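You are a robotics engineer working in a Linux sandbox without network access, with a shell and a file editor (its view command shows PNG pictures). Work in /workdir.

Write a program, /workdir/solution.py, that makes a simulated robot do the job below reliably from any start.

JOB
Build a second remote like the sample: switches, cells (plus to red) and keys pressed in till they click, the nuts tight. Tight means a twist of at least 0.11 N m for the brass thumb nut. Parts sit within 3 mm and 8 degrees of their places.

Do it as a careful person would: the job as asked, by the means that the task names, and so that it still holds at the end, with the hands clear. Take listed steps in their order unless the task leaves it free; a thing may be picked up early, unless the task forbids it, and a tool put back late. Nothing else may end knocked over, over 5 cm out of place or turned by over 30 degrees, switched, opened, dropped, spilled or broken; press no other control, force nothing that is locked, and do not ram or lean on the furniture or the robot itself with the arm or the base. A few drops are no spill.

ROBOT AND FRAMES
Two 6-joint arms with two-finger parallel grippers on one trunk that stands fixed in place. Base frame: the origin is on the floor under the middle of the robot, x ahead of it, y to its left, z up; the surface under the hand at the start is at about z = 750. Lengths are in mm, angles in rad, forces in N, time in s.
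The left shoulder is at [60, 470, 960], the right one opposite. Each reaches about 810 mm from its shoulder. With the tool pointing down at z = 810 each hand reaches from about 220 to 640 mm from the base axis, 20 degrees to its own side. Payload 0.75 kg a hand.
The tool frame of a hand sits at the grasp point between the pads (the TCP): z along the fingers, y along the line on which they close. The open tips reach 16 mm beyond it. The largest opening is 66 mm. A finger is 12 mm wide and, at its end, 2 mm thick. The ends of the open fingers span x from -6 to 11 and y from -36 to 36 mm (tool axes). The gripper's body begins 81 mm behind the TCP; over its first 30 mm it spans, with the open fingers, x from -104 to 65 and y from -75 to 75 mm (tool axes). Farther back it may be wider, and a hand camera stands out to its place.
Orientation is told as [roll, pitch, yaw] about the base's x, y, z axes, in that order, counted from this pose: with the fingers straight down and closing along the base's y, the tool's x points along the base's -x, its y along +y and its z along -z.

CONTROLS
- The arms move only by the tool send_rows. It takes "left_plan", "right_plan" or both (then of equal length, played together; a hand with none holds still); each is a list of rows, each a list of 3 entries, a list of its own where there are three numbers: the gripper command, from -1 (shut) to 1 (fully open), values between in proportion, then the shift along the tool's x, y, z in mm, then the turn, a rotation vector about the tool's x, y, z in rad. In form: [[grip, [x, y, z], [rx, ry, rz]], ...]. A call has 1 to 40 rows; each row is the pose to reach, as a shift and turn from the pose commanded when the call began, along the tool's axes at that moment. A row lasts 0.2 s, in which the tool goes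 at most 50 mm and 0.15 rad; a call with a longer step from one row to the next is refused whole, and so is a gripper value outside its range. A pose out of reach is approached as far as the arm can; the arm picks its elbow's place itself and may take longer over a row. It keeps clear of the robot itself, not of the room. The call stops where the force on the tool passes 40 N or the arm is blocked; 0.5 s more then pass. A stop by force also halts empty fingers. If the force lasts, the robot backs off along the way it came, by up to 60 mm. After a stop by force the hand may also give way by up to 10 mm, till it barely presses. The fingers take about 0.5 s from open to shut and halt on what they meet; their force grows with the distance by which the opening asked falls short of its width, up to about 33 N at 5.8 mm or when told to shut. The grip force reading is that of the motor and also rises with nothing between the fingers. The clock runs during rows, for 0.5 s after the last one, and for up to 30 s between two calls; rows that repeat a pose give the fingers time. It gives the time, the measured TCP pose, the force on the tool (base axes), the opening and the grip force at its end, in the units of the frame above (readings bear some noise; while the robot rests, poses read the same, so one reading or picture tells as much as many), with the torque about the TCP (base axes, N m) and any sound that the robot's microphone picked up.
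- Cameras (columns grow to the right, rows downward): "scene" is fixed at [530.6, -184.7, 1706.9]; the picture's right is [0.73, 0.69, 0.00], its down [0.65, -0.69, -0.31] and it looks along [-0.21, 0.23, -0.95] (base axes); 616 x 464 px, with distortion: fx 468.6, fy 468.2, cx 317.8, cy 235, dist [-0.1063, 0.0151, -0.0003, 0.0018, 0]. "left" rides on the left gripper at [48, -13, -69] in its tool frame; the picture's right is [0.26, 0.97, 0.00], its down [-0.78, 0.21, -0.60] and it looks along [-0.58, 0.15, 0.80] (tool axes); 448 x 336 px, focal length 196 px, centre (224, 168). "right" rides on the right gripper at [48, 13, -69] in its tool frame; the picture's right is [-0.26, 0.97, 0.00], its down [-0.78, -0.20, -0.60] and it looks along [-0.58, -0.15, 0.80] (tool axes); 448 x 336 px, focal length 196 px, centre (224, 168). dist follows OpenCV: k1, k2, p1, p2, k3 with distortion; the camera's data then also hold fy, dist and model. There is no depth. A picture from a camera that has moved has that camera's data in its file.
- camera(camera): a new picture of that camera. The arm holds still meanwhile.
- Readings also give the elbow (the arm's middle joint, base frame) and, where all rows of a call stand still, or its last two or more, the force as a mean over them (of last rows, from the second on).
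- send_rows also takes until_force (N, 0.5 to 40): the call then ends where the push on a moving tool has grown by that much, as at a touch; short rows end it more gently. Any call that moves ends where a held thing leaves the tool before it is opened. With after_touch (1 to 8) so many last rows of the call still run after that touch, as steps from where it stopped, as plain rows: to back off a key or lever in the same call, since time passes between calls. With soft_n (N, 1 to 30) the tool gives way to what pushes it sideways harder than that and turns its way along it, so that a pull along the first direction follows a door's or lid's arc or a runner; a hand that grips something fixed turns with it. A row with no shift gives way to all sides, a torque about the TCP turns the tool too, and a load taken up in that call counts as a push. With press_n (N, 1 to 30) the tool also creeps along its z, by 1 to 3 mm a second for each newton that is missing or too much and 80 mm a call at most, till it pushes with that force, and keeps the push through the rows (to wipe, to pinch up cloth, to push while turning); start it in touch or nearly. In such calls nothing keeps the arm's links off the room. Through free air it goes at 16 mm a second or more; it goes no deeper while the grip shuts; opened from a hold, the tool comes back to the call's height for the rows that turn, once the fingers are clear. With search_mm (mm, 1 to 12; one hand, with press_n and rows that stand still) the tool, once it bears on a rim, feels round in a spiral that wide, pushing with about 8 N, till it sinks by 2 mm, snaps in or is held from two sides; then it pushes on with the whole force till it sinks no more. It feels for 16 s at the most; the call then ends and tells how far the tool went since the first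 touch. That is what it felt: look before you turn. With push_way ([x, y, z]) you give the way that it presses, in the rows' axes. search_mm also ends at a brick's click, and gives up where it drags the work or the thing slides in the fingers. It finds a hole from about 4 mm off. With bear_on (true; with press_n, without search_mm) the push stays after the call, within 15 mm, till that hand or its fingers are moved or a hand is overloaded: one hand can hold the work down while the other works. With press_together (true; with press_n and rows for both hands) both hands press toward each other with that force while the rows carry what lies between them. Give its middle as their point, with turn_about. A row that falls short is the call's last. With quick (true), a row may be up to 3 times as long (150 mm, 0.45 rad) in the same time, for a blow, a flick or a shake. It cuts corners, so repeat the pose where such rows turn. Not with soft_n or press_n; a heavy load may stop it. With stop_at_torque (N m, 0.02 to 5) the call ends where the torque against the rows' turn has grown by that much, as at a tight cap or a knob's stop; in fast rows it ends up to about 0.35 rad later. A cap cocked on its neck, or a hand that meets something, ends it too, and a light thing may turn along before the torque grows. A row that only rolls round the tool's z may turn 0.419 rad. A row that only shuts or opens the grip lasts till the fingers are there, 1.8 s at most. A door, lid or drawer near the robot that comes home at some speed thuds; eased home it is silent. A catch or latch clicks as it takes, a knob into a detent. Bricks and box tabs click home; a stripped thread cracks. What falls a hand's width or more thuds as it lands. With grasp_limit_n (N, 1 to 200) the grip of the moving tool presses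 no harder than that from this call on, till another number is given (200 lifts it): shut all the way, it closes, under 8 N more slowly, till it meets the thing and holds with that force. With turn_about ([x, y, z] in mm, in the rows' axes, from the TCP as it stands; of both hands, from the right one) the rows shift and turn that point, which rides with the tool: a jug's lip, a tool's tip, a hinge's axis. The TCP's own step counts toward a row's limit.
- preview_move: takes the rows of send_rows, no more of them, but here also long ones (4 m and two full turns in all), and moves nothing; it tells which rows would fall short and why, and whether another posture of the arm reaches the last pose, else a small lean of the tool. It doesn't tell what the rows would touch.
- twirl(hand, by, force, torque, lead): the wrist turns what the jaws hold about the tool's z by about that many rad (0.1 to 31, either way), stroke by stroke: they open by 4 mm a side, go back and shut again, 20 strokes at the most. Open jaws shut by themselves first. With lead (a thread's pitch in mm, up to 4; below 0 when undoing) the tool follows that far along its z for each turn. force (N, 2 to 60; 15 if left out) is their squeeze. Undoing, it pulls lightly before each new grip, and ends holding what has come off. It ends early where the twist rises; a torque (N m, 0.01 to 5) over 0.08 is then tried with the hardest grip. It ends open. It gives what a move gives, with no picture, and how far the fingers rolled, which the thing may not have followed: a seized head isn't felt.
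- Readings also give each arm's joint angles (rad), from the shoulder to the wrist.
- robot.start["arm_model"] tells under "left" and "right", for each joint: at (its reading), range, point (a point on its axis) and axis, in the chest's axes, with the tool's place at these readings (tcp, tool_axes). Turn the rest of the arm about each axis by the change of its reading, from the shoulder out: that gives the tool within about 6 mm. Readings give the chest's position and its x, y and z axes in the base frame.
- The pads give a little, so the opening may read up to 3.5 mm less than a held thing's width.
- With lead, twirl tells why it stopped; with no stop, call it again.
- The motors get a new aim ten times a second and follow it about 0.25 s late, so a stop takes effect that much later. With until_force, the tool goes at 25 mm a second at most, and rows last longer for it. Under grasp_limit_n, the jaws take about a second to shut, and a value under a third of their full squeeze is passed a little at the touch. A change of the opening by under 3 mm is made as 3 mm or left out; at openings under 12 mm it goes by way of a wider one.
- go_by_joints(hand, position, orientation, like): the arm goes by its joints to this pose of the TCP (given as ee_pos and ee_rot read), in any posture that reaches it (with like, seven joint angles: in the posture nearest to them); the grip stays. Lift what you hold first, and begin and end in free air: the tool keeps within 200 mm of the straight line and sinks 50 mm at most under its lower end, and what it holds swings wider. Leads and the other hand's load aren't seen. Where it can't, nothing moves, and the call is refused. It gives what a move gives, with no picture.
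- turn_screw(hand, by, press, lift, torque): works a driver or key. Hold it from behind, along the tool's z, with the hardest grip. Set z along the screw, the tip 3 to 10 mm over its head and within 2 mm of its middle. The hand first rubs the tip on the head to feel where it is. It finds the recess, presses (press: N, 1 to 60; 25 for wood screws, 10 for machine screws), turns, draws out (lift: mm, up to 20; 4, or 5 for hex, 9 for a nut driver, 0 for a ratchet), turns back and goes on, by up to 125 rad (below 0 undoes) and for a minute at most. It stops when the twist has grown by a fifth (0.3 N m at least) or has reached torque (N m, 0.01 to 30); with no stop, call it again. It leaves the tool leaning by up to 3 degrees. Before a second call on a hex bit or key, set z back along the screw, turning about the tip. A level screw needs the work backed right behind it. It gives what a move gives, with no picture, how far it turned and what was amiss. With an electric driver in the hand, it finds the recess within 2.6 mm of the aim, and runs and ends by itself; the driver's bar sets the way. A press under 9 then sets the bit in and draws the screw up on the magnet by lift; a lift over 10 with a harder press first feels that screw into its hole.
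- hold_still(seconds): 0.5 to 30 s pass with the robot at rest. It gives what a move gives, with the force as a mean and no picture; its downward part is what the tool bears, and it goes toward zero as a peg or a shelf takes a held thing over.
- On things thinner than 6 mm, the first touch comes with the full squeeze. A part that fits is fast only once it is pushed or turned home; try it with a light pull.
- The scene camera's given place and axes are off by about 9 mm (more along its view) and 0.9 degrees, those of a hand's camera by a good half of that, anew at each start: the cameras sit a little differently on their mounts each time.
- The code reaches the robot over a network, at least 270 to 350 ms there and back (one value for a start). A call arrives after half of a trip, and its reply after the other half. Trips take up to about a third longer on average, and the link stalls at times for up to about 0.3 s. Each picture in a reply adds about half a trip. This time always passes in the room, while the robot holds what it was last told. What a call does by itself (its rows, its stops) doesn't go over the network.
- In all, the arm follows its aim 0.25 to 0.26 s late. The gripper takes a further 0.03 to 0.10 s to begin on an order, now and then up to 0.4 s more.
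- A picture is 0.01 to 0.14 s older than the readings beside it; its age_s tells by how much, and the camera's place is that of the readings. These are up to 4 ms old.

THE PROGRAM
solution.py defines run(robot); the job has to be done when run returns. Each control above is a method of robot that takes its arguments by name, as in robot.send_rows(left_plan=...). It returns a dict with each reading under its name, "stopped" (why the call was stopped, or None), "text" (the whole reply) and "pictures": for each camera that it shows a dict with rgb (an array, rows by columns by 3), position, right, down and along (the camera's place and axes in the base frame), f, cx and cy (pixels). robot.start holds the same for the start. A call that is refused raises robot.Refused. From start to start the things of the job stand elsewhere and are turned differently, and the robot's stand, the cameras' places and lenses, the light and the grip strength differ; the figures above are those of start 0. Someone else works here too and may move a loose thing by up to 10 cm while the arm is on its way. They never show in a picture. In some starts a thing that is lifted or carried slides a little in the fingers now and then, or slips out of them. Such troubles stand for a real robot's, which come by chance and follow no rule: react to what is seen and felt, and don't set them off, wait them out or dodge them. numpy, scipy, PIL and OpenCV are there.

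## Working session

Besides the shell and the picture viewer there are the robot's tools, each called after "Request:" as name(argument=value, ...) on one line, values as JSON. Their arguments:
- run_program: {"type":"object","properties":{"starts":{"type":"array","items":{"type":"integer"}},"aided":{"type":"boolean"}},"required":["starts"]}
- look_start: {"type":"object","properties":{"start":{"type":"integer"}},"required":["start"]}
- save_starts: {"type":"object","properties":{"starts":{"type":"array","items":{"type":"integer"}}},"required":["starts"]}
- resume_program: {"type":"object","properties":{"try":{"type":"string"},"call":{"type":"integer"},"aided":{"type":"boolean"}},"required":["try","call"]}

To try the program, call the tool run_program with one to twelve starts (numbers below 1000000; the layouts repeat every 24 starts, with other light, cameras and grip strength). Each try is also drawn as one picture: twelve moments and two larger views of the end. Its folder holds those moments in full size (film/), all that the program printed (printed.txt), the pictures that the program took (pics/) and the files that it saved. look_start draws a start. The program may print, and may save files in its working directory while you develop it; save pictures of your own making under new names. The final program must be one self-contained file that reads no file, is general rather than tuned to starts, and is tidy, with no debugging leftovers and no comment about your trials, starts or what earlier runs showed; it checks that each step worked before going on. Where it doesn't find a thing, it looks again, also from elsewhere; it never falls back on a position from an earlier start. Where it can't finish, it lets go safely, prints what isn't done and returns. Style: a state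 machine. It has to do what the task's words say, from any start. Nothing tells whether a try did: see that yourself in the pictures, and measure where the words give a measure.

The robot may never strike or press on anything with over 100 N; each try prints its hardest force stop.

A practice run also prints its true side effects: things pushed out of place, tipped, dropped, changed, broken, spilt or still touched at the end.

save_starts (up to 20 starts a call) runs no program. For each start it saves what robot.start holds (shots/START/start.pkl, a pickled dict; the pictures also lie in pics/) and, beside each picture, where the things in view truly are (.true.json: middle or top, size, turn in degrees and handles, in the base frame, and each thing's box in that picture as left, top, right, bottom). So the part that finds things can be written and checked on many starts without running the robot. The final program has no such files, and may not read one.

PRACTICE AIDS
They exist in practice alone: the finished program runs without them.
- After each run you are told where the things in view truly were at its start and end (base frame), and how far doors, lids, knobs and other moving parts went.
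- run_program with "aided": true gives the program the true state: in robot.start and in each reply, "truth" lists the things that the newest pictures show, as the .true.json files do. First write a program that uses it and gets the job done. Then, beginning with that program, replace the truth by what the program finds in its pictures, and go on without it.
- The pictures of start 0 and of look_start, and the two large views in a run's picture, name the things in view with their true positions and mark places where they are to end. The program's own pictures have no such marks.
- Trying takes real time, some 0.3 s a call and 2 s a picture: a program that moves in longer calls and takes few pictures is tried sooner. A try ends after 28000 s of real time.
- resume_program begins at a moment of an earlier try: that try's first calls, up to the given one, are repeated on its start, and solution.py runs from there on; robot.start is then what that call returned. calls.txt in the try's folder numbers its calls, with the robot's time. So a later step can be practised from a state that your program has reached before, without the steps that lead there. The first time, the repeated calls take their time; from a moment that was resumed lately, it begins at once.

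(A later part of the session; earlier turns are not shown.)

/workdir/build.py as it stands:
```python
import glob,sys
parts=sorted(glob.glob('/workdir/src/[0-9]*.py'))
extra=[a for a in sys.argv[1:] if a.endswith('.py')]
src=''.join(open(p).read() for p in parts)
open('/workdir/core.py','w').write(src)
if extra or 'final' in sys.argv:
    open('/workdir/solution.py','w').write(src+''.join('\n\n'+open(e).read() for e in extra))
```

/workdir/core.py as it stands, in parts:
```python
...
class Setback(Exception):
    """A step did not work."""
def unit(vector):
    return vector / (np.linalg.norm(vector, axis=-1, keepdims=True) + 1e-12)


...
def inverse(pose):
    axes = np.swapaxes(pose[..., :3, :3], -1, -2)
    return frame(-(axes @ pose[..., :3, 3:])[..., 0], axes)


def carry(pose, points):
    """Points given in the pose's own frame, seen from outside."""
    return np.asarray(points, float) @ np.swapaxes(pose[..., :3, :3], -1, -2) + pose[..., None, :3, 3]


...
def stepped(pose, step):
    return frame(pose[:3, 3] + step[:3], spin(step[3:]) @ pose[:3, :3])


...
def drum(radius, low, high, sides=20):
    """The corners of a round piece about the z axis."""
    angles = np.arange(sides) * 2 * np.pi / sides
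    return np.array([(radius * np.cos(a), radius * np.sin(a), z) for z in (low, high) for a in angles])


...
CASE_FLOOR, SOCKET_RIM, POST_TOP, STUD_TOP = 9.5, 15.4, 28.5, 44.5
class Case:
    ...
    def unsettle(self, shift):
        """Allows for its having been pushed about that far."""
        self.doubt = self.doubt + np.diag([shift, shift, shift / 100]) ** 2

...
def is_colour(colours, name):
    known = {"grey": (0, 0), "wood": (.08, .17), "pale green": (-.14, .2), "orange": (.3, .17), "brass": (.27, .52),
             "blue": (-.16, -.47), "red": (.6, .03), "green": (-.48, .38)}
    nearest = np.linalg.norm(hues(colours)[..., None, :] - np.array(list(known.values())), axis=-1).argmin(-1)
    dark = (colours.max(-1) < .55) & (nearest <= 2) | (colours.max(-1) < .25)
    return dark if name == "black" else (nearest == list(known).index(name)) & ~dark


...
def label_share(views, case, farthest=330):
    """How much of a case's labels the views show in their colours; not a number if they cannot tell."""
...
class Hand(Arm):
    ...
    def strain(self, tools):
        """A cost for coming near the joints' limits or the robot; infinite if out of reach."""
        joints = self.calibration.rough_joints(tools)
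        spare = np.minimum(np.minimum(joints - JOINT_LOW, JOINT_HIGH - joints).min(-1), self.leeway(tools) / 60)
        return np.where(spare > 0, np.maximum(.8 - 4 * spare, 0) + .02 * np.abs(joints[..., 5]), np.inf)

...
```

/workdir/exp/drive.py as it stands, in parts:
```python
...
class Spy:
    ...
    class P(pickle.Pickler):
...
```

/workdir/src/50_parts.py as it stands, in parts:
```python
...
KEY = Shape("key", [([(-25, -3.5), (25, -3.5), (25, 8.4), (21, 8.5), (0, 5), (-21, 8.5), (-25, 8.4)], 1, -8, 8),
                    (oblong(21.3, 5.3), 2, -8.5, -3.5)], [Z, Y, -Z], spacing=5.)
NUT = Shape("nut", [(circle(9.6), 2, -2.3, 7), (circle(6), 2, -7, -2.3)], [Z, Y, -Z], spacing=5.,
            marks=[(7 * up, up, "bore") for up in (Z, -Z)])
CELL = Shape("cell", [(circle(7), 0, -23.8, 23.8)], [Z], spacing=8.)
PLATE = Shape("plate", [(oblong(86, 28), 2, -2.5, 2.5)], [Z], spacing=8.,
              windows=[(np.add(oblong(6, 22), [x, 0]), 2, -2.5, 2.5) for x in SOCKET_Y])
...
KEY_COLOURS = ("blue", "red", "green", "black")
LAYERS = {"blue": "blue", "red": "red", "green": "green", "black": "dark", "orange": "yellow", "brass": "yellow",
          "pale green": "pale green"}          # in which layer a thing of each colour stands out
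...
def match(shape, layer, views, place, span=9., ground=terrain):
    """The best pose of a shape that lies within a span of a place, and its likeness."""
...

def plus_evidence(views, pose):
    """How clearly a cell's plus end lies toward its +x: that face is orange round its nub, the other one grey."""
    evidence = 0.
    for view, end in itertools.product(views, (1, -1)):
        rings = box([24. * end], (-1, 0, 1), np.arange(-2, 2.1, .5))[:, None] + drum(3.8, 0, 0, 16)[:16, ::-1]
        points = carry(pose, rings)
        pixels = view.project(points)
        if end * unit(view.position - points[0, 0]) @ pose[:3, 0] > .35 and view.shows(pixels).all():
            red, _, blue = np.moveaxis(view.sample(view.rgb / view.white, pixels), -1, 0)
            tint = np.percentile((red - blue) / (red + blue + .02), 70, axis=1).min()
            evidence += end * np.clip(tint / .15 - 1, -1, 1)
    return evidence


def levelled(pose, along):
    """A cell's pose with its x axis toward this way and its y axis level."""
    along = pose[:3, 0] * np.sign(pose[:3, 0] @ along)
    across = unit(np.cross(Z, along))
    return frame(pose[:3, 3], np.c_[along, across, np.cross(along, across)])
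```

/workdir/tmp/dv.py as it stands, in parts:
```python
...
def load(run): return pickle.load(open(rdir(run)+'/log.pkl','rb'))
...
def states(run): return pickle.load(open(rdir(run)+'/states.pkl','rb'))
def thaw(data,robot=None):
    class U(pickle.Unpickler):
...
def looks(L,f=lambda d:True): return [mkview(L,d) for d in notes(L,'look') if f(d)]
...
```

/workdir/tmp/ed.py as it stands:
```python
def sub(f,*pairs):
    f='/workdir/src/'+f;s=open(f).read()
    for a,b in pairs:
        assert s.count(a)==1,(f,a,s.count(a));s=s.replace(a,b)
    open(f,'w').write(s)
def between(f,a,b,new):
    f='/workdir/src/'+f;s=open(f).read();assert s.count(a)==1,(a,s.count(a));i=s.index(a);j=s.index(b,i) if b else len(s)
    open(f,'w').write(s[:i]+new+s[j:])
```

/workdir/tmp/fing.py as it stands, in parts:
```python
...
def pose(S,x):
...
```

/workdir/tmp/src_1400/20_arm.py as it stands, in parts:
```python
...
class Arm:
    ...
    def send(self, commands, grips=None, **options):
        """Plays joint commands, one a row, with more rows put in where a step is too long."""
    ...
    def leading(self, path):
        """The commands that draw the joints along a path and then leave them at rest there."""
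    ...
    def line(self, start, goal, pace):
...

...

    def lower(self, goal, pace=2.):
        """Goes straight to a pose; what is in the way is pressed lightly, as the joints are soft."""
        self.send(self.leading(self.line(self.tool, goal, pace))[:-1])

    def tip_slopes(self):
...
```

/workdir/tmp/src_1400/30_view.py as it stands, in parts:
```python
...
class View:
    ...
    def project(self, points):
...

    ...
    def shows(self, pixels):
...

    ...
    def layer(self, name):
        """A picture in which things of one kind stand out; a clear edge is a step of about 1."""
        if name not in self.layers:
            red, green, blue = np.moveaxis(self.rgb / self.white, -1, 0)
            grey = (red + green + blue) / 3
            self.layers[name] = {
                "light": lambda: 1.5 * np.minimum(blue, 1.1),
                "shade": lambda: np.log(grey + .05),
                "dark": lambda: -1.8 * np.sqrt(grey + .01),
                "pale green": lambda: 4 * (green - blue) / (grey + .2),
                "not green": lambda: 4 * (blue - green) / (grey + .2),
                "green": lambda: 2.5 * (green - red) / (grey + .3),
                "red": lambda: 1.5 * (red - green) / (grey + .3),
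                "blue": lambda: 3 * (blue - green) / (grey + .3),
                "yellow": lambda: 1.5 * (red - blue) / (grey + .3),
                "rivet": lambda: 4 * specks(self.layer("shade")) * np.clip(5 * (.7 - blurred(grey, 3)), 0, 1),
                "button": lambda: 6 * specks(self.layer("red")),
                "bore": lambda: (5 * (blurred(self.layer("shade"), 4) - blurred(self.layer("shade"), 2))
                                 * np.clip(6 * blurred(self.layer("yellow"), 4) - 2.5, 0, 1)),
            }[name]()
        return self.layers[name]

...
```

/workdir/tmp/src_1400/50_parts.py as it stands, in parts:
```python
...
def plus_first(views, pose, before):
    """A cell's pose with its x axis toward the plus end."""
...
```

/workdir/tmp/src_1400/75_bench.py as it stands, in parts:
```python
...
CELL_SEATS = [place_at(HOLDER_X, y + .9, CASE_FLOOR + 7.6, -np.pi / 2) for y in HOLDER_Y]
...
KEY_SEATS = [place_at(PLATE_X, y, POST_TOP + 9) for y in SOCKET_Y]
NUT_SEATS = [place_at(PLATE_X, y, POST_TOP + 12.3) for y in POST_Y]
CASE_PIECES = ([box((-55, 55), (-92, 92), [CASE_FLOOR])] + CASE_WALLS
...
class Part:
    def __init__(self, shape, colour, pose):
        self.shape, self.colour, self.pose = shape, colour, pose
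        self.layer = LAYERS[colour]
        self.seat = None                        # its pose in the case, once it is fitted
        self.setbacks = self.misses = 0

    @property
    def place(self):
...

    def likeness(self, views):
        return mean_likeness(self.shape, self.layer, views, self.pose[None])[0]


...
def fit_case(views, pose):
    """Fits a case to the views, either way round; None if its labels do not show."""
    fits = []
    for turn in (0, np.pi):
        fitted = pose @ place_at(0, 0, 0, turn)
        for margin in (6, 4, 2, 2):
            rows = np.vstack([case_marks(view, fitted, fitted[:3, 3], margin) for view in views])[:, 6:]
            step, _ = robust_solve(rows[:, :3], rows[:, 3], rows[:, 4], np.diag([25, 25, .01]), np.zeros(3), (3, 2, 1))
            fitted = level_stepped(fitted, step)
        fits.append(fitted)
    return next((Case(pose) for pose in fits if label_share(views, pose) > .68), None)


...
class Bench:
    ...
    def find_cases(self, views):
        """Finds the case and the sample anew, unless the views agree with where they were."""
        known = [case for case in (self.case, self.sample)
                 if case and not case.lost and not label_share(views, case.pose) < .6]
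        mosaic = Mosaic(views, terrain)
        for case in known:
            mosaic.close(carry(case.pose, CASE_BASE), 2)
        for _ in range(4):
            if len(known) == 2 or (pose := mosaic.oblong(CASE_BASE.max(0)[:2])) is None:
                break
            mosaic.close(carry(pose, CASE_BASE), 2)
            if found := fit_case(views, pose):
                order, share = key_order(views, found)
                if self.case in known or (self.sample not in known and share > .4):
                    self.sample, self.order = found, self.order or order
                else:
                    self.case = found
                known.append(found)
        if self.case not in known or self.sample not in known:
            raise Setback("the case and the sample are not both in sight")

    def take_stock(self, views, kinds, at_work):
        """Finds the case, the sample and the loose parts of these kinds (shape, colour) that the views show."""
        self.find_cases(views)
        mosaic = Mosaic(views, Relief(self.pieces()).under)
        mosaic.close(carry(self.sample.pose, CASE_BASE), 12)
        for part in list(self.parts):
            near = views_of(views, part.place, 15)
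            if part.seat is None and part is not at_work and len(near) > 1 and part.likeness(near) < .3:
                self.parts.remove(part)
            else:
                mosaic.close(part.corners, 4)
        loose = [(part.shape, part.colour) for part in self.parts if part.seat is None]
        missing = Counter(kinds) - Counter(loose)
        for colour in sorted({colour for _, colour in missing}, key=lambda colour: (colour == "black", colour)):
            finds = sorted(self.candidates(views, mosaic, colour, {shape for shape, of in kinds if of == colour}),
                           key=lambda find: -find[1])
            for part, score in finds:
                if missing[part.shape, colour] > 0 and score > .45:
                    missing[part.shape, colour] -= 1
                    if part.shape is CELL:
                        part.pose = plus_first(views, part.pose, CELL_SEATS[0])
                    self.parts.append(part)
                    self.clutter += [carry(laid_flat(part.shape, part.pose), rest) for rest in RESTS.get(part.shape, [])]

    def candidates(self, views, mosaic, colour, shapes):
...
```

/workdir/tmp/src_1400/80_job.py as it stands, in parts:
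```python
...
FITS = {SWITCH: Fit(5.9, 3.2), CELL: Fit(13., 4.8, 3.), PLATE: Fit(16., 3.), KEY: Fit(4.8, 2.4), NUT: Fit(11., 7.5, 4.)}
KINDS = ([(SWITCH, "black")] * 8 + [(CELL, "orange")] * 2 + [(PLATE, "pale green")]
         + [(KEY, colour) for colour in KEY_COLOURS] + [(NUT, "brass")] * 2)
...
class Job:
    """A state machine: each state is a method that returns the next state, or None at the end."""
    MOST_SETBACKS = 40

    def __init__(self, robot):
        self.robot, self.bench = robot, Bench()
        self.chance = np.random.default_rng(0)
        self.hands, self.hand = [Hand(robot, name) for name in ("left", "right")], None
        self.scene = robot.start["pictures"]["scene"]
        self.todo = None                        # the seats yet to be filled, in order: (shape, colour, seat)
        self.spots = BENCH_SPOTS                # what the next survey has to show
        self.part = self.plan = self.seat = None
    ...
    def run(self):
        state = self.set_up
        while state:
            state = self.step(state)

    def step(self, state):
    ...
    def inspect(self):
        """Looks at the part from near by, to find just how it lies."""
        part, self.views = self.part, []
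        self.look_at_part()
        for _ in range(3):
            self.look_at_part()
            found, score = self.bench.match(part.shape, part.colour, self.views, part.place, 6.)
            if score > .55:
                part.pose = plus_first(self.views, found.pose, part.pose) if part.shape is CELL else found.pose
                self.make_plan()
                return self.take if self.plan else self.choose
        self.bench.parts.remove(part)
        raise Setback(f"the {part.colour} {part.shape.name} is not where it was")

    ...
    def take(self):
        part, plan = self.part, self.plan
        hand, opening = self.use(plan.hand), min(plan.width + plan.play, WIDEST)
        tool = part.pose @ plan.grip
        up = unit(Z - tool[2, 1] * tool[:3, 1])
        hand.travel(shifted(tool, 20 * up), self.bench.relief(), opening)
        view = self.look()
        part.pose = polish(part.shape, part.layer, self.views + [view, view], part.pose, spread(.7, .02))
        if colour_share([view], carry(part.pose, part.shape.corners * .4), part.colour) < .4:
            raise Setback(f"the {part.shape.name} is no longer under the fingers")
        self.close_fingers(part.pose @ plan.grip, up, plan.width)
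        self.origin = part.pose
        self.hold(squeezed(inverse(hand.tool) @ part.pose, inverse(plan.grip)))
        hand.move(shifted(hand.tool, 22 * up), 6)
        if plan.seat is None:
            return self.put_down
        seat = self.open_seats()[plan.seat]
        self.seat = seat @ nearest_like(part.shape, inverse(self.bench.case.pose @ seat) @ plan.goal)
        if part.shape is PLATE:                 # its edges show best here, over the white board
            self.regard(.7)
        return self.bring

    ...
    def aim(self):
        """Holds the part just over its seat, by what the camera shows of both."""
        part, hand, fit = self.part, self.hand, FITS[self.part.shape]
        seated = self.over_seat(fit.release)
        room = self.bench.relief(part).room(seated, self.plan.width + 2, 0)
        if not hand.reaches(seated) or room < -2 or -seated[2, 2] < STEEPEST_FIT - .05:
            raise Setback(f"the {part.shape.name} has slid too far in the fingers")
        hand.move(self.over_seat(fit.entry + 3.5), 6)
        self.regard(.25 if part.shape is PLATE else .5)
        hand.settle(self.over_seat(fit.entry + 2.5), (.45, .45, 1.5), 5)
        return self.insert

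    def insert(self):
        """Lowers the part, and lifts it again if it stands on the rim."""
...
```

View /workdir/tmp/a.png

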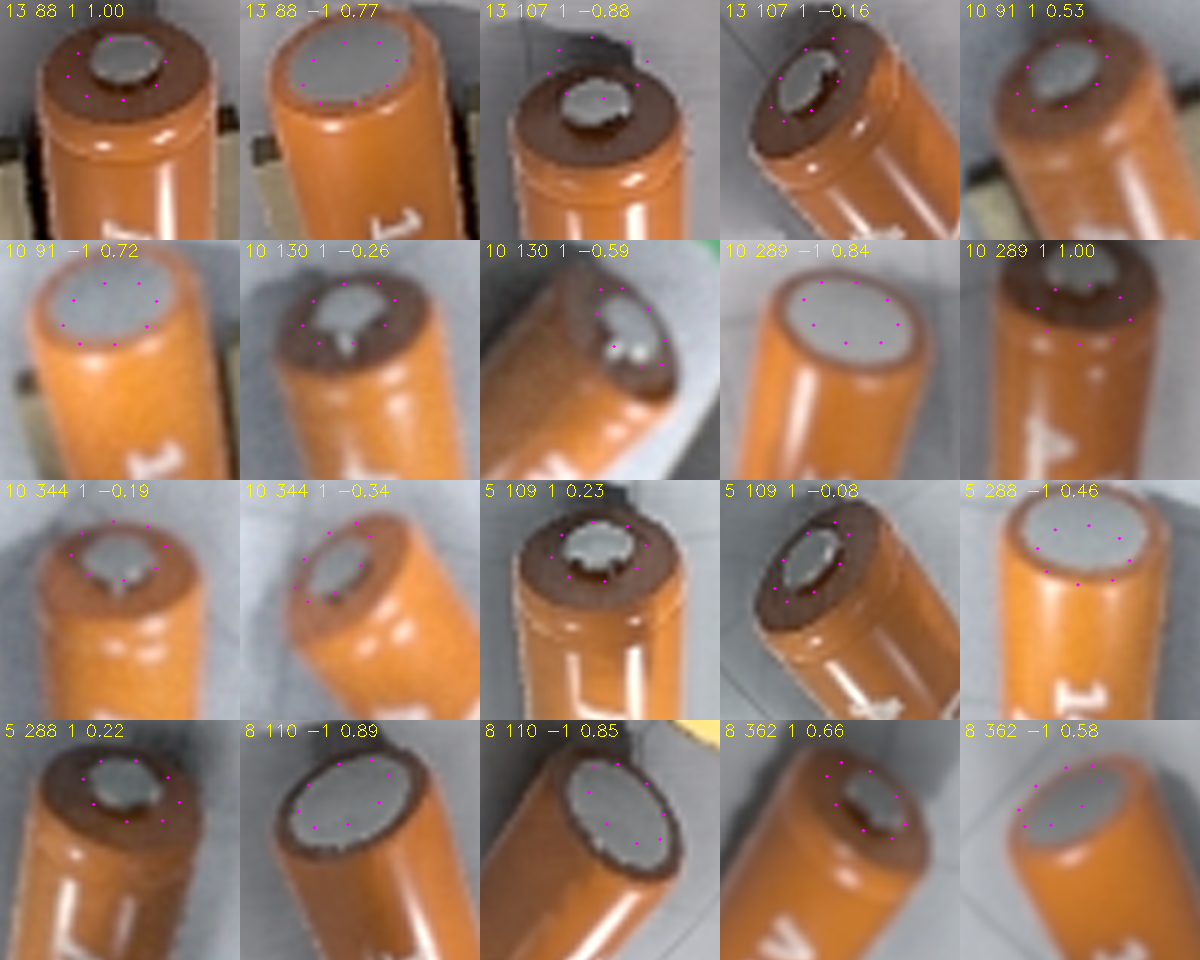

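```bash
cd /workdir/tmp && cat > e.py <<'E'
from ed import *
sub('30_view.py',('''                "rivet": lambda''','''                "orange": lambda: np.clip(7 * (red - green) / (red + green + .1), 0, 1),
                "rivet": lambda'''))
sub('50_parts.py',('"orange": "yellow"','"orange": "orange"'))
between('50_parts.py','def plus_evidence','def levelled','''def plus_evidence(views, pose):
    """How clearly a cell's plus end lies toward its +x: the grey nub there is smaller than the minus end's disc."""
    evidence = 0.
    for view, end in itertools.product(views, (1, -1)):
        stub, face, around = (np.float32(view.project(carry(pose, drum(radius, low * end, high * end)[:, ::-1])))
                              for radius, low, high in ((9, 10, 28), (7, 24, 24), (7.5, 21.5, 25)))
        if end * unit(view.position - carry(pose, [24 * end * X])[0]) @ pose[:3, 0] > .35 and view.shows(face).all():
            orange = view.layer("orange") > .45
            rows, columns = np.nonzero(orange & hull_mask(stub, orange.shape))
            if len(rows) > 50:
                grey = hull_mask(np.c_[columns, rows] + .5, orange.shape) & hull_mask(around, orange.shape) & ~orange
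                share = grey.sum() / cv2.contourArea(cv2.convexHull(face))
                evidence += end * np.clip((.42 - share) / .15, -1, 1)
                if DEBUG: print(f'{end}:{share:.2f}',end=' ')
    return evidence


def hull_mask(pixels, shape):
    hull = cv2.convexHull(np.int32(8 * pixels - 4))
    return cv2.fillConvexPoly(np.zeros(shape, np.uint8), hull, 1, shift=3) > 0


DEBUG=1
''')
E
python3 e.py && cd .. && python3 build.py && cat > tmp/h15.py <<'E'
from dv import *
for run in sorted(glob.glob('runs/'+sys.argv[1]+'*')):
    run=run[5:];L=load(run);S=states(run)
    for i,(n,st,data) in enumerate(S[:-1]):
        if st=='take':
            j=thaw(data)
            if j.part.shape is not CELL: continue
            V=looks(L,lambda d:S[i-1][0]<d['n']<=n);P=j.part.pose
            f,sc=j.bench.match(CELL,'orange',V,P[:3,3],6.);Q=levelled(f.pose,P[:3,0])
            print(run[9:],n,Q[:3,3].round(1),(inverse(P)@Q)[:3,3].round(1),round(sc,2),end=' ');print(round(plus_evidence(V,Q),2))
E
python3 tmp/h15.py 021
```

```text
0 107 [  17.1 -364.     6.9] [ 1.3  0.8 -0. ] 0.92 1:0.18 -1:0.42 0.97
0 127 [ -29.7 -188.9    7. ] [ 1.5  0.5 -0. ] 1.16 1:0.15 -1:0.43 1.04
0 186 [  64.9 -364.1    7. ] [-1.1  0.8 -0.1] 0.94 1:0.16 -1:0.39 0.8
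0 207 [ -30.  -188.7    7. ] [ 1.6  0.7 -0.1] 1.16 1:0.15 -1:0.41 0.95
10 91 [  17.2 -364.     6.9] [-1.2  0.2 -0.1] 0.95 1:0.18 -1:0.41 0.9
10 109 [ -26.9 -200.4    7. ] [-1.   0.  -0.1] 1.16 1:0.15 1:0.15 2.0
10 130 [-77.6 -39.    7. ] [-1.4  0.1  0. ] 1.06 1:0.23 1:0.25 2.0
10 167 [-31.1 -31.3  24.6] [ 0.2 -0.5  2.9] 0.87 -1:0.24 1:0.08 0.0
10 244 [-80.3 -36.    7. ] [-0.5  0.3  1.9] 1.09 -1:0.50 1:0.20 1.56
10 289 [-78.7 -39.1   6.9] [ 1.3  0.5 -0.1] 0.97 -1:0.51 1:0.19 1.62
10 324 [  65.3 -364.1    7. ] [-1.1  0.7 -0. ] 1.0 1:0.17 -1:0.41 0.91
10 344 [ -27.6 -199.1    7. ] [-1.7  0.2 -0.1] 1.17 1:0.14 1:0.13 2.0
10 363 [-77.2 -39.    7. ] [-1.6  0.3 -0. ] 1.12 1:0.23 1:0.19 2.0
10 414 [-81.7  51.5   7. ] [1.5 0.5 0. ] 1.03 -1:0.52 1:0.17 1.65
13 88 [  16.7 -364.5    7. ] [-0.3 -0.5 -0.1] 0.9 1:0.17 -1:0.43 1.09
13 107 [ -68.8 -119.     6.9] [-3.9 -0.  -0.2] 1.04 1:0.18 1:0.16 2.0
13 176 [-29.3 -37.6  21.2] [2.6 0.2 0.9] 0.82 1:0.07 -1:0.42 0.98
2 90 [  17.  -364.     6.9] [-0.6  0.8 -0.2] 0.9 1:0.17 -1:0.42 0.98
2 122 [  64.8 -364.3    6.9] [-0.5  0.6 -0.1] 0.9 -1:0.41 1:0.17 0.92
2 140 [-75.    1.1   7. ] [ 1.6 -0.3 -0.1] 1.0 -1:0.44 1:0.21 1.12
2 294 [-77.4   0.8   7. ] [-1.5 -0.6 -0. ] 1.0 -1:0.50 1:0.20 1.54
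5 90 [  16.7 -364.3    7. ] [-0.5 -0.4 -0.1] 0.99 1:0.16 -1:0.42 1.01
5 109 [-79.5 -79.4   6.9] [-0.9  0.  -0. ] 1.16 1:0.20 1:0.20 2.0
5 193 [-79.6 -79.4   7. ] [ 0.6  0.1 -0. ] 1.07 -1:0.45 1:0.18 1.22
5 288 [-79.7 -80.7   7. ] [-1.6  0.3 -0. ] 1.07 -1:0.46 1:0.20 1.3
5 374 [-79.8   7.2   6.9] [ 0.1  0.9 -0.1] 0.93 -1:0.47 1:0.30 1.18
5 418 [  64.9 -364.3    6.9] [-0.3  0.3 -0.1] 1.01 1:0.14 -1:0.43 1.07
5 438 [ -77.4 -200.2    7. ] [ 0.6 -0.1 -0.1] 1.07 1:0.12 -1:0.47 1.32
5 523 [-78.8  11.4   7. ] [ 1.4  0.2 -0.1] 1.11 -1:0.48 1:0.18 1.38
8 89 [  16.9 -364.1    6.9] [-0.7  0.  -0.2] 1.0 1:0.16 -1:0.42 1.02
8 110 [  -1.7 -129.9    7. ] [ 1.  -0.  -0.1] 0.96 -1:0.55 -1:0.81 1.86
8 141 [  64.8 -364.2    6.9] [-0.6  0.1 -0.1] 1.0 1:0.17 -1:0.43 1.08
8 161 [ -80.8 -200.5    7. ] [ 0.3 -0.1 -0. ] 1.02 1:0.17 -1:0.45 1.2
8 256 [-26.1  26.1  25.5] [ 3.8 -0.4  2.4] 1.01 1:0.09 -1:0.11 0.0
8 362 [ 59.3 149.9   7. ] [ 1.1  0.7 -0.1] 0.85 1:0.14 -1:0.35 0.55
```

```bash
cd /workdir/tmp && cat > e.py <<'E'
from ed import *
sub('50_parts.py',('''orange = view.layer("orange") > .45''','''orange = (view.layer("orange") > .45) & ~is_colour(view.rgb / view.white, "red")'''),('(.42 - share) / .15','(.31 - share) / .1'))
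E
python3 e.py && cd .. && python3 build.py && python3 tmp/h15.py 021 | awk '{print $1,$2,$(NF-2),$(NF-1),$NF}' | column -c 200
```

```text
bash: column: command not found
```

```bash
cd /workdir && python3 tmp/h15.py 021 | awk '{print $1,$2,$(NF-2),$(NF-1),$NF}' | paste - - - -
```

```text
0 107 1:0.18 -1:0.42 2.0	0 127 1:0.15 -1:0.43 2.0	0 186 1:0.16 -1:0.39 1.81	0 207 1:0.15 -1:0.41 2.0
10 91 1:0.18 -1:0.41 1.95	10 109 1:0.15 1:0.15 2.0	10 130 1:0.23 1:0.26 1.34	10 167 -1:0.24 1:0.25 -0.01
10 244 -1:0.50 1:0.20 2.0	10 289 -1:0.51 1:0.19 2.0	10 324 1:0.17 -1:0.41 1.96	10 344 1:0.14 1:0.13 2.0
10 363 1:0.23 1:0.20 1.83	10 414 -1:0.52 1:0.17 2.0	13 88 1:0.17 -1:0.43 2.0	13 107 1:0.19 1:0.16 2.0
13 176 1:0.71 -1:0.43 0.0	2 90 1:0.18 -1:0.42 2.0	2 122 -1:0.41 1:0.18 1.98	2 140 -1:0.44 1:0.21 2.0
2 294 -1:0.50 1:0.24 1.74	5 90 1:0.17 -1:0.42 2.0	5 109 1:0.20 1:0.20 2.0	5 193 -1:0.45 1:0.19 2.0
5 288 -1:0.46 1:0.20 2.0	5 374 -1:0.47 1:0.30 1.05	5 418 1:0.15 -1:0.43 2.0	5 438 1:0.13 -1:0.47 2.0
5 523 -1:0.48 1:0.18 2.0	8 89 1:0.18 -1:0.42 2.0	8 110 -1:0.55 -1:0.81 2.0	8 141 1:0.17 -1:0.43 2.0
8 161 1:0.18 -1:0.45 2.0	8 256 1:0.53 -1:0.11 -2.0	8 362 1:0.14 -1:0.35 1.42	
```

```bash
cd /workdir/tmp && cat > e.py <<'E'
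from ed import *
sub('50_parts.py',('''(view.layer("orange") > .45) & ~is_colour(view.rgb / view.white, "red")''','''view.layer("orange") > .45'''),
("                if DEBUG: print(f'{end}:{share:.2f}',end=' ')\n",""),('DEBUG=1\n',''))
sub('75_bench.py',('part.pose = plus_first(views, part.pose, CELL_SEATS[0])','part.pose = levelled(part.pose, part.pose[:3, 0])'),
('POST_TOP + 12.3','POST_TOP + 12.9'),
('''        self.setbacks = self.misses = 0
''','''        self.setbacks = self.misses = 0
        self.polarity = 0.                      # for a cell: how clearly its plus end is known to lie toward +x
'''),
('''    def likeness(self, views):
        return mean''','''    def orient(self, views, pose):
        """Takes a cell's new pose, the right way round; its ends can be told apart only off the case."""
        pose = levelled(pose, self.pose[:3, 0])
        evidence = self.polarity + plus_evidence(views, pose) * (pose[2, 3] < CASE_FLOOR)
        self.pose, self.polarity = levelled(pose, np.copysign(1, evidence) * pose[:3, 0]), min(abs(evidence), 1.5)

    def likeness(self, views):
        return mean'''),
('label_share(views, pose) > .68','label_share(views, pose) > .6'),('not label_share(views, case.pose) < .6','not label_share(views, case.pose) < .55'))
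sub('20_arm.py',('''    def lower(self, goal, pace=2.):
        """Goes straight to a pose; what is in the way is pressed lightly, as the joints are soft."""
        self.send(self.leading(self.line(self.tool, goal, pace))[:-1])
''','''    def lower(self, *goals, pace=2.):
        """Goes straight from pose to pose; what is in the way is pressed lightly, as the joints are soft."""
        self.send(self.leading([joints for start, goal in zip((self.tool,) + goals, goals)
                                for joints in self.line(start, goal, pace)])[:-1])
'''))
sub('80_job.py',('''                part.pose = plus_first(self.views, found.pose, part.pose) if part.shape is CELL else found.pose
''','''                if part.shape is CELL:
                    part.orient(self.views, found.pose)
                else:
                    part.pose = found.pose
'''),
('''            return self.put_down
        seat = self.open''','''            return self.put_down
        if part.shape is CELL and part.polarity < .9:
            return self.set_aside
        seat = self.open'''),
('''        return self.insert

''','''        return self.tilt_in if part.shape is CELL else self.insert

    def tilt_in(self):
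        """Sets one end of the cell in first, slides it up to its wall and lowers the other end."""
        hand, seat = self.hand, self.bench.case.pose @ self.seat
        paths = np.array([[stepped(seat, np.r_[shift * along + height * Z, tilt * np.cross(along, Z)])
                           for shift, height, tilt in CELL_PATH] for along in (seat[:3, 0], -seat[:3, 0])])
        paths = paths @ inverse(self.held)
        hand.heard = ""
        hand.lower(*min(paths, key=lambda tools: (hand.strain(tools) + 4 * tools[:, 2, 2]).mean()), pace=1.3)
        self.bench.case.unsettle(2)
        if self.height() > FITS[CELL].inside:
            raise Setback("the cell does not go in")
        return self.release

'''),
('''KINDS = (''','''# A cell's way into its holder: the shift toward the raised end, the height and the tilt.
CELL_PATH = [(3, 15.5, 0), (3, 10, .22), (-2, 10, .22), (-2, 10, .22), (-1.5, 2.7, 0)]
KINDS = ('''),
('''    MOST_SETBACKS = 40
''','''    MOST_SETBACKS, MOST_STEPS = 40, 1500
'''),
('''        state = self.set_up
        while state:
            state = self.step(state)
''','''        state, steps = self.set_up, 0
        while state:
            state, steps = self.step(self.give_up if steps == self.MOST_STEPS else state), steps + 1
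'''))
E
python3 e.py && cd .. && cat > exp/cfg.py <<'E'
RESUME = None
def STOP(job, state, n):
    if job.todo and not hasattr(job, 'variant'):
        job.variant = int(round(job.robot.start['left_ee_pos'][0] * 10)) % 3 == 0
        if job.variant:
            job.todo = [t for s in (PLATE, NUT, KEY) for t in job.todo if t[0] is s]; print('variant: plate nuts keys')
    return job.setbacks > 6 or n > 420 or sum(p.setbacks for p in job.bench.parts if p.shape is KEY) > 1
E
python3 build.py exp/drive.py exp/cfg.py && python3 - <<'E'
import pickle,glob
for s in range(24):
    f=f'/workdir/shots/{s}/start.pkl'
    d=pickle.load(open(f,'rb'));print(s,int(round(d['left_ee_pos'][0]*10))%3==0,end='; ')
E
(nohup sh -c 'for i in $(seq 1 200); do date; free -m | sed -n 2p; ps aux --sort=-rss | head -4 | cut -c1-150; sleep 60; done' > tmp/mon.txt 2>&1 &)
```

```text
0 False; 1 True; 2 False; 3 False; 4 False; 5 False; 6 True; 7 True; 8 False; 9 False; 10 False; 11 True; 12 True; 13 True; 14 False; 15 True; 16 True; 17 False; 18 False; 19 False; 20 True; 21 False; 22 False; 23 False; 
```

Request:
run_program(starts=[0,2,3,4,5,1,7,12])

```text
start 0: the program ran to its end; ended at 1888 s after 851 calls; force stops 0; side effects: none; picture: runs/022_start0/film.png
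truly, at the start (base frame, mm): clear key plate middle [434.0, -70.0, 770.0], turned -90.0 degrees; key switch middle [286.0, 24.0, 764.0], turned 84.0 degrees; key switch middle [255.0, 68.0, 755.0], turned 164.0 degrees; key switch middle [472.0, 275.0, 764.0], turned 28.0 degrees; key switch middle [350.0, 320.0, 764.0], turned -63.0 degrees; key switch middle [473.0, 160.0, 764.0], turned -38.0 degrees; key switch middle [450.0, 343.0, 764.0], turned -15.0 degrees; key switch middle [253.0, 259.0, 759.0], turned 174.0 degrees; key switch middle [407.0, 272.0, 764.0], turned 160.0 degrees; orange cell middle [439.0, -215.0, 766.0], turned -90.0 degrees; orange cell middle [391.0, -215.0, 766.0], turned -90.0 degrees; brass thumb nut middle [361.0, -282.0, 760.0], turned -1.0 degrees; brass thumb nut middle [472.0, -267.0, 766.0], turned -160.0 degrees; blue rocker key middle [279.0, -30.0, 768.0], turned 1.0 degrees; red rocker key middle [279.0, -181.0, 768.0], turned -55.0 degrees; green rocker key middle [291.0, -262.0, 768.0], turned 156.0 degrees
truly, at the end (base frame, mm): clear key plate middle [396.0, 147.0, 790.0], turned 92.0 degrees; key switch middle [414.0, 130.0, 778.0], turned -88.0 degrees; key switch middle [413.0, 164.0, 778.0], turned 92.0 degrees; key switch middle [415.0, 96.0, 778.0], turned -88.0 degrees; key switch middle [411.0, 198.0, 778.0], turned -89.0 degrees; key switch middle [380.0, 129.0, 778.0], turned -88.0 degrees; key switch middle [381.0, 95.0, 778.0], turned -89.0 degrees; orange cell middle [342.0, 110.0, 776.0], turned -88.0 degrees; brass thumb nut middle [361.0, -282.0, 760.0], turned -1.0 degrees; brass thumb nut middle [472.0, -267.0, 766.0], turned -160.0 degrees; blue rocker key middle [279.0, -30.0, 768.0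], turned 1.0 degrees; red rocker key middle [279.0, -181.0, 768.0], turned -55.0 degrees; green rocker key middle [291.0, -262.0, 768.0], turned 156.0 degrees; black rocker key middle [398.0, 96.0, 797.0], turned -88.0 degrees; remote case middle [380.0, 146.0, 781.0], turned -88.0 degrees; remote project board middle [374.0, 150.0, 759.0], turned -90.0 degrees
[302] take: the switch is no longer under the fingers
[355] take: the fingers missed the part
[604] tilt_in: the cell does not go in
[631] tilt_in: the cell does not go in
[712] tilt_in: the cell does not go in
[740] tilt_in: the cell does not go in
[851] poke: the key does not click in

start 2: the program ran to its end; ended at 1609 s after 709 calls; force stops 0; side effects: none; picture: runs/022_start2/film.png
truly, at the start (base frame, mm): clear key plate middle [434.0, -170.0, 770.0], turned -90.0 degrees; key switch middle [505.0, 267.0, 755.0], turned 14.0 degrees; key switch middle [477.0, 165.0, 764.0], turned -25.0 degrees; key switch middle [496.0, -17.0, 759.0], turned 6.0 degrees; key switch middle [290.0, 108.0, 764.0], turned -16.0 degrees; key switch middle [277.0, 340.0, 764.0], turned -165.0 degrees; key switch middle [287.0, 257.0, 764.0], turned -87.0 degrees; key switch middle [416.0, 185.0, 764.0], turned 81.0 degrees; key switch middle [273.0, 179.0, 764.0], turned 145.0 degrees; orange cell middle [439.0, -315.0, 766.0], turned -90.0 degrees; orange cell middle [391.0, -315.0, 766.0], turned -90.0 degrees; brass thumb nut middle [452.0, -366.0, 766.0], turned 81.0 degrees; brass thumb nut middle [369.0, -233.0, 766.0], turned 32.0 degrees; blue rocker key middle [368.0, -178.0, 768.0], turned 57.0 degrees; red rocker key middle [486.0, 88.0, 766.0], turned -87.0 degrees;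 green rocker key middle [385.0, -379.0, 765.0], turned -145.0 degrees
truly, at the end (base frame, mm): clear key plate middle [434.0, -170.0, 770.0], turned -90.0 degrees; key switch middle [383.0, 33.0, 778.0], turned -90.0 degrees; key switch middle [383.0, 101.0, 778.0], turned 90.0 degrees; key switch middle [417.0, -1.0, 778.0], turned -90.0 degrees; key switch middle [417.0, 101.0, 778.0], turned -89.0 degrees; key switch middle [383.0, -1.0, 778.0], turned 90.0 degrees; key switch middle [417.0, 33.0, 778.0], turned -91.0 degrees; key switch middle [417.0, 67.0, 778.0], turned -90.0 degrees; key switch middle [383.0, 67.0, 778.0], turned -89.0 degrees; orange cell middle [345.0, 84.0, 776.0], turned -90.0 degrees; orange cell middle [345.0, 16.0, 776.0], turned -90.0 degrees; brass thumb nut middle [452.0, -366.0, 766.0], turned 81.0 degrees; brass thumb nut middle [369.0, -233.0, 766.0], turned 32.0 degrees; blue rocker key middle [368.0, -178.0, 768.0], turned 57.0 degrees; red rocker key middle [487.0, 88.0, 765.0], turned -88.0 degrees; green rocker key middle [385.0, -381.0, 764.0], turned -143.0 degrees
[133] take: the fingers do not get down round the part
[492] tilt_in: the cell does not go in
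[524] tilt_in: the cell does not go in
[608] tilt_in: the cell does not go in
[636] tilt_in: the cell does not go in
[689] take: the plate is no longer under the fingers
[709] take: the plate is no longer under the fingers

start 3: the program ran to its end; ended at 1938 s after 913 calls; force stops 0; side effects: rm black is still touched; picture: runs/022_start3/film.png
truly, at the start (base frame, mm): clear key plate middle [534.0, 30.0, 770.0], turned -90.0 degrees; key switch middle [607.0, 227.0, 755.0], turned 171.0 degrees; key switch middle [373.0, 164.0, 764.0], turned 154.0 degrees; key switch middle [487.0, 377.0, 764.0], turned 113.0 degrees; key switch middle [374.0, 281.0, 764.0], turned 179.0 degrees; key switch middle [368.0, 464.0, 764.0], turned 178.0 degrees; key switch middle [379.0, 370.0, 764.0], turned -159.0 degrees; key switch middle [430.0, 377.0, 764.0], turned 175.0 degrees; key switch middle [395.0, 509.0, 764.0], turned 173.0 degrees; orange cell middle [539.0, -115.0, 766.0], turned -90.0 degrees; orange cell middle [491.0, -115.0, 766.0], turned -90.0 degrees; brass thumb nut middle [591.0, -160.0, 757.0], turned -125.0 degrees; brass thumb nut middle [381.0, -76.0, 766.0], turned 85.0 degrees; blue rocker key middle [399.0, 72.0, 768.0], turned 33.0 degrees; red rocker key middle [451.0, 93.0, 768.0], turned -170.0 degrees; green rocker key middle [439.0, -89.0, 768.0], turned 71.0 degrees
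truly, at the end (base frame, mm): clear key plate middle [501.0, 252.0, 790.0], turned 90.0 degrees; key switch middle [483.0, 304.0, 778.0], turned -90.0 degrees; key switch middle [517.0, 236.0, 778.0], turned -90.0 degrees; key switch middle [517.0, 270.0, 778.0], turned -90.0 degrees; key switch middle [517.0, 304.0, 778.0], turned -91.0 degrees; key switch middle [483.0, 236.0, 778.0], turned -90.0 degrees; key switch middle [483.0, 270.0, 778.0], turned -90.0 degrees; key switch middle [483.0, 202.0, 778.0], turned -90.0 degrees; orange cell middle [445.0, 219.0, 776.0], turned -89.0 degrees; orange cell middle [445.0, 287.0, 776.0], turned -89.0 degrees; brass thumb nut middle [591.0, -160.0, 757.0], turned -125.0 degrees; brass thumb nut middle [381.0, -76.0, 766.0], turned 85.0 degrees; blue rocker key middle [399.0, 72.0, 768.0], turned 33.0 degrees; red rocker key middle [451.0, 93.0, 768.0], turned -170.0 degrees; green rocker key middle [439.0, -89.0, 768.0], turned 71.0 degrees; black rocker key middle [500.0, 204.0, 831.0], turned 89.0 degrees
[567] take: the fingers do not get down round the part
[635] take: the fingers do not get down round the part
[829] insert: the key does not go in
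[911] insert: the key does not go in

start 4: the program ran to its end; ended at 2814 s after 1475 calls; force stops 0; side effects: none; picture: runs/022_start4/film.png
truly, at the start (base frame, mm): clear key plate middle [484.0, -170.0, 770.0], turned -90.0 degrees; key switch middle [356.0, 160.0, 764.0], turned 173.0 degrees; key switch middle [545.0, 115.0, 755.0], turned 156.0 degrees; key switch middle [406.0, 176.0, 764.0], turned -107.0 degrees; key switch middle [494.0, 212.0, 764.0], turned 76.0 degrees; key switch middle [347.0, -103.0, 764.0], turned -6.0 degrees; key switch middle [342.0, 20.0, 764.0], turned 37.0 degrees; key switch middle [355.0, 279.0, 764.0], turned 26.0 degrees; key switch middle [330.0, 67.0, 764.0], turned -2.0 degrees; orange cell middle [489.0, -315.0, 766.0], turned -90.0 degrees; orange cell middle [441.0, -315.0, 766.0], turned -90.0 degrees; brass thumb nut middle [325.0, -63.0, 766.0], turned 93.0 degrees; brass thumb nut middle [379.0, -186.0, 766.0], turned -177.0 degrees; blue rocker key middle [326.0, -330.0, 768.0], turned 159.0 degrees; red rocker key middle [552.0, 69.0, 758.0], turned 13.0 degrees; green rocker key middle [328.0, -246.0, 768.0], turned 124.0 degrees
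truly, at the end (base frame, mm): clear key plate middle [446.0, 44.0, 790.0], turned -92.0 degrees; key switch middle [429.0, 27.0, 778.0], turned -92.0 degrees; key switch middle [464.0, 60.0, 778.0], turned -90.0 degrees; key switch middle [430.0, 61.0, 778.0], turned -92.0 degrees; key switch middle [463.0, 26.0, 778.0], turned 88.0 degrees; key switch middle [428.0, -7.0, 778.0], turned -92.0 degrees; key switch middle [465.0, 94.0, 778.0], turned -92.0 degrees; key switch middle [462.0, -8.0, 778.0], turned 88.0 degrees; key switch middle [431.0, 95.0, 778.0], turned 89.0 degrees; orange cell middle [392.0, 80.0, 776.0], turned -92.0 degrees; orange cell middle [390.0, 12.0, 776.0], turned -92.0 degrees; brass thumb nut middle [444.0, -33.0, 800.0], turned 115.0 degrees; brass thumb nut middle [449.0, 121.0, 800.0], turned 72.0 degrees; blue rocker key middle [447.0, 95.0, 797.0], turned 88.0 degrees; red rocker key middle [446.0, 61.0, 797.0], turned 89.0 degrees; green rocker key middle [445.0, 27.0, 797.0], turned -92.0 degrees
[514] tilt_in: the cell does not go in
[876] grip_nut: the fingers do not get down round the part
[1407] grip_nut: the fingers do not get down round the part
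The remote is built.

start 5: the program ran to its end; ended at 3005 s after 1498 calls; force stops 0; side effects: none; picture: runs/022_start5/film.png
truly, at the start (base frame, mm): clear key plate middle [434.0, -120.0, 770.0], turned -90.0 degrees; key switch middle [420.0, 288.0, 764.0], turned 9.0 degrees; key switch middle [477.0, 195.0, 764.0], turned 9.0 degrees; key switch middle [274.0, 339.0, 764.0], turned 95.0 degrees; key switch middle [268.0, 63.0, 764.0], turned -179.0 degrees; key switch middle [309.0, -24.0, 764.0], turned 107.0 degrees; key switch middle [273.0, 228.0, 764.0], turned 152.0 degrees; key switch middle [354.0, 275.0, 764.0], turned 168.0 degrees; key switch middle [284.0, 178.0, 764.0], turned 134.0 degrees; orange cell middle [439.0, -265.0, 766.0], turned -90.0 degrees; orange cell middle [391.0, -265.0, 766.0], turned -90.0 degrees; brass thumb nut middle [491.0, -65.0, 757.0], turned 39.0 degrees; brass thumb nut middle [288.0, -276.0, 766.0], turned 151.0 degrees; blue rocker key middle [329.0, -306.0, 768.0], turned -163.0 degrees; red rocker key middle [279.0, -138.0, 768.0], turned -154.0 degrees; green rocker key middle [282.0, -188.0, 768.0], turned -80.0 degrees
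truly, at the end (base frame, mm): clear key plate middle [401.0, 100.0, 790.0], turned -92.0 degrees; key switch middle [384.0, 84.0, 778.0], turned -92.0 degrees; key switch middle [419.0, 117.0, 778.0], turned -92.0 degrees; key switch middle [382.0, 50.0, 778.0], turned -92.0 degrees; key switch middle [420.0, 151.0, 778.0], turned 88.0 degrees; key switch middle [418.0, 83.0, 778.0], turned 88.0 degrees; key switch middle [385.0, 118.0, 778.0], turned 87.0 degrees; key switch middle [416.0, 49.0, 778.0], turned -92.0 degrees; key switch middle [386.0, 152.0, 778.0], turned -92.0 degrees; orange cell middle [348.0, 136.0, 776.0], turned -92.0 degrees; orange cell middle [345.0, 68.0, 776.0], turned -92.0 degrees; brass thumb nut middle [399.0, 23.0, 800.0], turned 1.0 degrees; brass thumb nut middle [404.0, 177.0, 800.0], turned -136.0 degrees; blue rocker key middle [403.0, 151.0, 797.0], turned 88.0 degrees; red rocker key middle [402.0, 117.0, 797.0], turned -92.0 degrees; green rocker key middle [400.0, 83.0, 797.0], turned -92.0 degrees
[787] choose: no key is in sight that a hand can take and fit
[979] grip_nut: the fingers do not get down round the part
The remote is built.

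start 1: the program ran to its end; ended at 593 s after 229 calls; force stops 0; side effects: none; picture: runs/022_start1/film.png
truly, at the start (base frame, mm): clear key plate middle [384.0, -120.0, 770.0], turned -90.0 degrees; key switch middle [211.0, -32.0, 761.0], turned -180.0 degrees; key switch middle [224.0, 231.0, 764.0], turned -172.0 degrees; key switch middle [224.0, 341.0, 764.0], turned 146.0 degrees; key switch middle [296.0, -43.0, 764.0], turned 30.0 degrees; key switch middle [282.0, 266.0, 764.0], turned 139.0 degrees; key switch middle [401.0, 234.0, 764.0], turned -95.0 degrees; key switch middle [248.0, 97.0, 764.0], turned -148.0 degrees; key switch middle [245.0, 182.0, 764.0], turned -143.0 degrees; orange cell middle [389.0, -265.0, 766.0], turned -90.0 degrees; orange cell middle [341.0, -265.0, 766.0], turned -90.0 degrees; brass thumb nut middle [221.0, -293.0, 766.0], turned 106.0 degrees; brass thumb nut middle [289.0, -232.0, 766.0], turned -167.0 degrees; blue rocker key middle [256.0, -112.0, 768.0], turned -145.0 degrees; red rocker key middle [229.0, 48.0, 768.0], turned -48.0 degrees; green rocker key middle [439.0, -285.0, 759.0], turned -176.0 degrees
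truly, at the end (base frame, mm): clear key plate middle [384.0, -120.0, 770.0], turned -90.0 degrees; key switch middle [211.0, -32.0, 761.0], turned -180.0 degrees; key switch middle [224.0, 231.0, 764.0], turned -172.0 degrees; key switch middle [224.0, 341.0, 764.0], turned 146.0 degrees; key switch middle [296.0, -43.0, 764.0], turned 30.0 degrees; key switch middle [282.0, 266.0, 764.0], turned 139.0 degrees; key switch middle [401.0, 234.0, 764.0], turned -95.0 degrees; key switch middle [248.0, 97.0, 764.0], turned -148.0 degrees; key switch middle [245.0, 182.0, 764.0], turned -143.0 degrees; orange cell middle [389.0, -265.0, 766.0], turned -90.0 degrees; orange cell middle [341.0, -265.0, 766.0], turned -90.0 degrees; brass thumb nut middle [221.0, -293.0, 766.0], turned 106.0 degrees; brass thumb nut middle [289.0, -232.0, 766.0], turned -167.0 degrees; blue rocker key middle [256.0, -112.0, 768.0], turned -145.0 degrees; red rocker key middle [229.0, 48.0, 768.0], turned -48.0 degrees; green rocker key middle [439.0, -285.0, 759.0], turned -176.0 degrees
[10] set_up: the left camera does not show the board's grid
variant: plate nuts keys
[101] take: the plate is no longer under the fingers
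[128] take: the plate is no longer under the fingers
[154] take: the plate is no longer under the fingers
[179] take: the plate is no longer under the fingers
[203] take: the plate is no longer under the fingers
[229] take: the plate is no longer under the fingers

start 7: the program ran to its end; ended at 1460 s after 813 calls; force stops 0; side effects: none; picture: runs/022_start7/film.png
truly, at the start (base frame, mm): clear key plate middle [434.0, 30.0, 770.0], turned -90.0 degrees; key switch middle [478.0, 301.0, 764.0], turned -23.0 degrees; key switch middle [473.0, 166.0, 764.0], turned -8.0 degrees; key switch middle [334.0, 411.0, 764.0], turned 148.0 degrees; key switch middle [375.0, 363.0, 764.0], turned -94.0 degrees; key switch middle [274.0, 437.0, 764.0], turned 167.0 degrees; key switch middle [284.0, 249.0, 764.0], turned 23.0 degrees; key switch middle [282.0, 336.0, 764.0], turned 154.0 degrees; key switch middle [328.0, 136.0, 764.0], turned -115.0 degrees; orange cell middle [439.0, -115.0, 766.0], turned -90.0 degrees; orange cell middle [391.0, -115.0, 766.0], turned -90.0 degrees; brass thumb nut middle [288.0, -88.0, 766.0], turned 150.0 degrees; brass thumb nut middle [395.0, -184.0, 760.0], turned 174.0 degrees; blue rocker key middle [318.0, -16.0, 768.0], turned 35.0 degrees; red rocker key middle [271.0, 145.0, 768.0], turned -30.0 degrees; green rocker key middle [325.0, -154.0, 768.0], turned -169.0 degrees
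truly, at the end (base frame, mm): clear key plate middle [402.0, 250.0, 790.0], turned 89.0 degrees; key switch middle [478.0, 301.0, 764.0], turned -23.0 degrees; key switch middle [473.0, 166.0, 764.0], turned -7.0 degrees; key switch middle [334.0, 411.0, 764.0], turned 147.0 degrees; key switch middle [375.0, 363.0, 764.0], turned -93.0 degrees; key switch middle [284.0, 249.0, 764.0], turned -80.0 degrees; key switch middle [282.0, 335.0, 764.0], turned 173.0 degrees; key switch middle [328.0, 136.0, 764.0], turned -114.0 degrees; orange cell middle [439.0, -115.0, 766.0], turned -90.0 degrees; orange cell middle [391.0, -115.0, 766.0], turned -90.0 degrees; brass thumb nut middle [399.0, 173.0, 800.0], turned 151.0 degrees; brass thumb nut middle [348.0, -227.0, 760.0], turned 177.0 degrees; red rocker key middle [271.0, 145.0, 768.0], turned -30.0 degrees; green rocker key middle [325.0, -154.0, 768.0], turned -169.0 degrees; black rocker key middle [508.0, 229.0, 758.0], turned 2.0 degrees; remote case middle [385.0, 250.0, 781.0], turned -91.0 degrees
variant: plate nuts keys
[488] inspect: the brass nut is not where it was
[503] choose: no nut is in sight that a hand can take and fit
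[565] choose: no nut is in sight that a hand can take and fit
[626] choose: no nut is in sight that a hand can take and fit
[689] choose: no nut is in sight that a hand can take and fit
[751] choose: no nut is in sight that a hand can take and fit
[813] choose: no nut is in sight that a hand can take and fit

start 12: the program ran to its end; ended at 1050 s after 450 calls; force stops 0; side effects: none; picture: runs/022_start12/film.png
truly, at the start (base frame, mm): clear key plate middle [484.0, -120.0, 770.0], turned -90.0 degrees; key switch middle [516.0, 74.0, 764.0], turned -62.0 degrees; key switch middle [319.0, 144.0, 764.0], turned 176.0 degrees; key switch middle [454.0, 231.0, 764.0], turned -34.0 degrees; key switch middle [325.0, 307.0, 764.0], turned -171.0 degrees; key switch middle [522.0, 175.0, 764.0], turned -11.0 degrees; key switch middle [416.0, 284.0, 764.0], turned 141.0 degrees; key switch middle [325.0, 196.0, 764.0], turned 169.0 degrees; key switch middle [523.0, 359.0, 764.0], turned -17.0 degrees; orange cell middle [489.0, -265.0, 766.0], turned -90.0 degrees; orange cell middle [441.0, -265.0, 766.0], turned -90.0 degrees; brass thumb nut middle [478.0, -333.0, 760.0], turned -179.0 degrees; brass thumb nut middle [358.0, -314.0, 766.0], turned -37.0 degrees; blue rocker key middle [386.0, -132.0, 768.0], turned -90.0 degrees; red rocker key middle [323.0, 30.0, 768.0], turned 5.0 degrees; green rocker key middle [411.0, -170.0, 768.0], turned 85.0 degrees
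truly, at the end (base frame, mm): clear key plate middle [484.0, -120.0, 770.0], turned -90.0 degrees; key switch middle [516.0, 74.0, 764.0], turned -62.0 degrees; key switch middle [319.0, 144.0, 764.0], turned 176.0 degrees; key switch middle [454.0, 231.0, 764.0], turned -34.0 degrees; key switch middle [325.0, 307.0, 764.0], turned -171.0 degrees; key switch middle [522.0, 175.0, 764.0], turned -11.0 degrees; key switch middle [416.0, 284.0, 764.0], turned 141.0 degrees; key switch middle [325.0, 196.0, 764.0], turned 169.0 degrees; key switch middle [523.0, 359.0, 764.0], turned -17.0 degrees; orange cell middle [489.0, -265.0, 766.0], turned -90.0 degrees; orange cell middle [441.0, -265.0, 766.0], turned -90.0 degrees; brass thumb nut middle [478.0, -333.0, 760.0], turned -179.0 degrees; brass thumb nut middle [358.0, -314.0, 766.0], turned -37.0 degrees; blue rocker key middle [386.0, -132.0, 768.0], turned -90.0 degrees; red rocker key middle [323.0, 30.0, 768.0], turned 5.0 degrees; green rocker key middle [411.0, -170.0, 768.0], turned 85.0 degrees
variant: plate nuts keys
[81] choose: no plate is in sight that a hand can take and fit
[143] choose: no plate is in sight that a hand can take and fit
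[204] choose: no plate is in sight that a hand can take and fit
[265] choose: no plate is in sight that a hand can take and fit
[325] choose: no plate is in sight that a hand can take and fit
[386] choose: no plate is in sight that a hand can take and fit
[450] choose: no plate is in sight that a hand can take and fit
```

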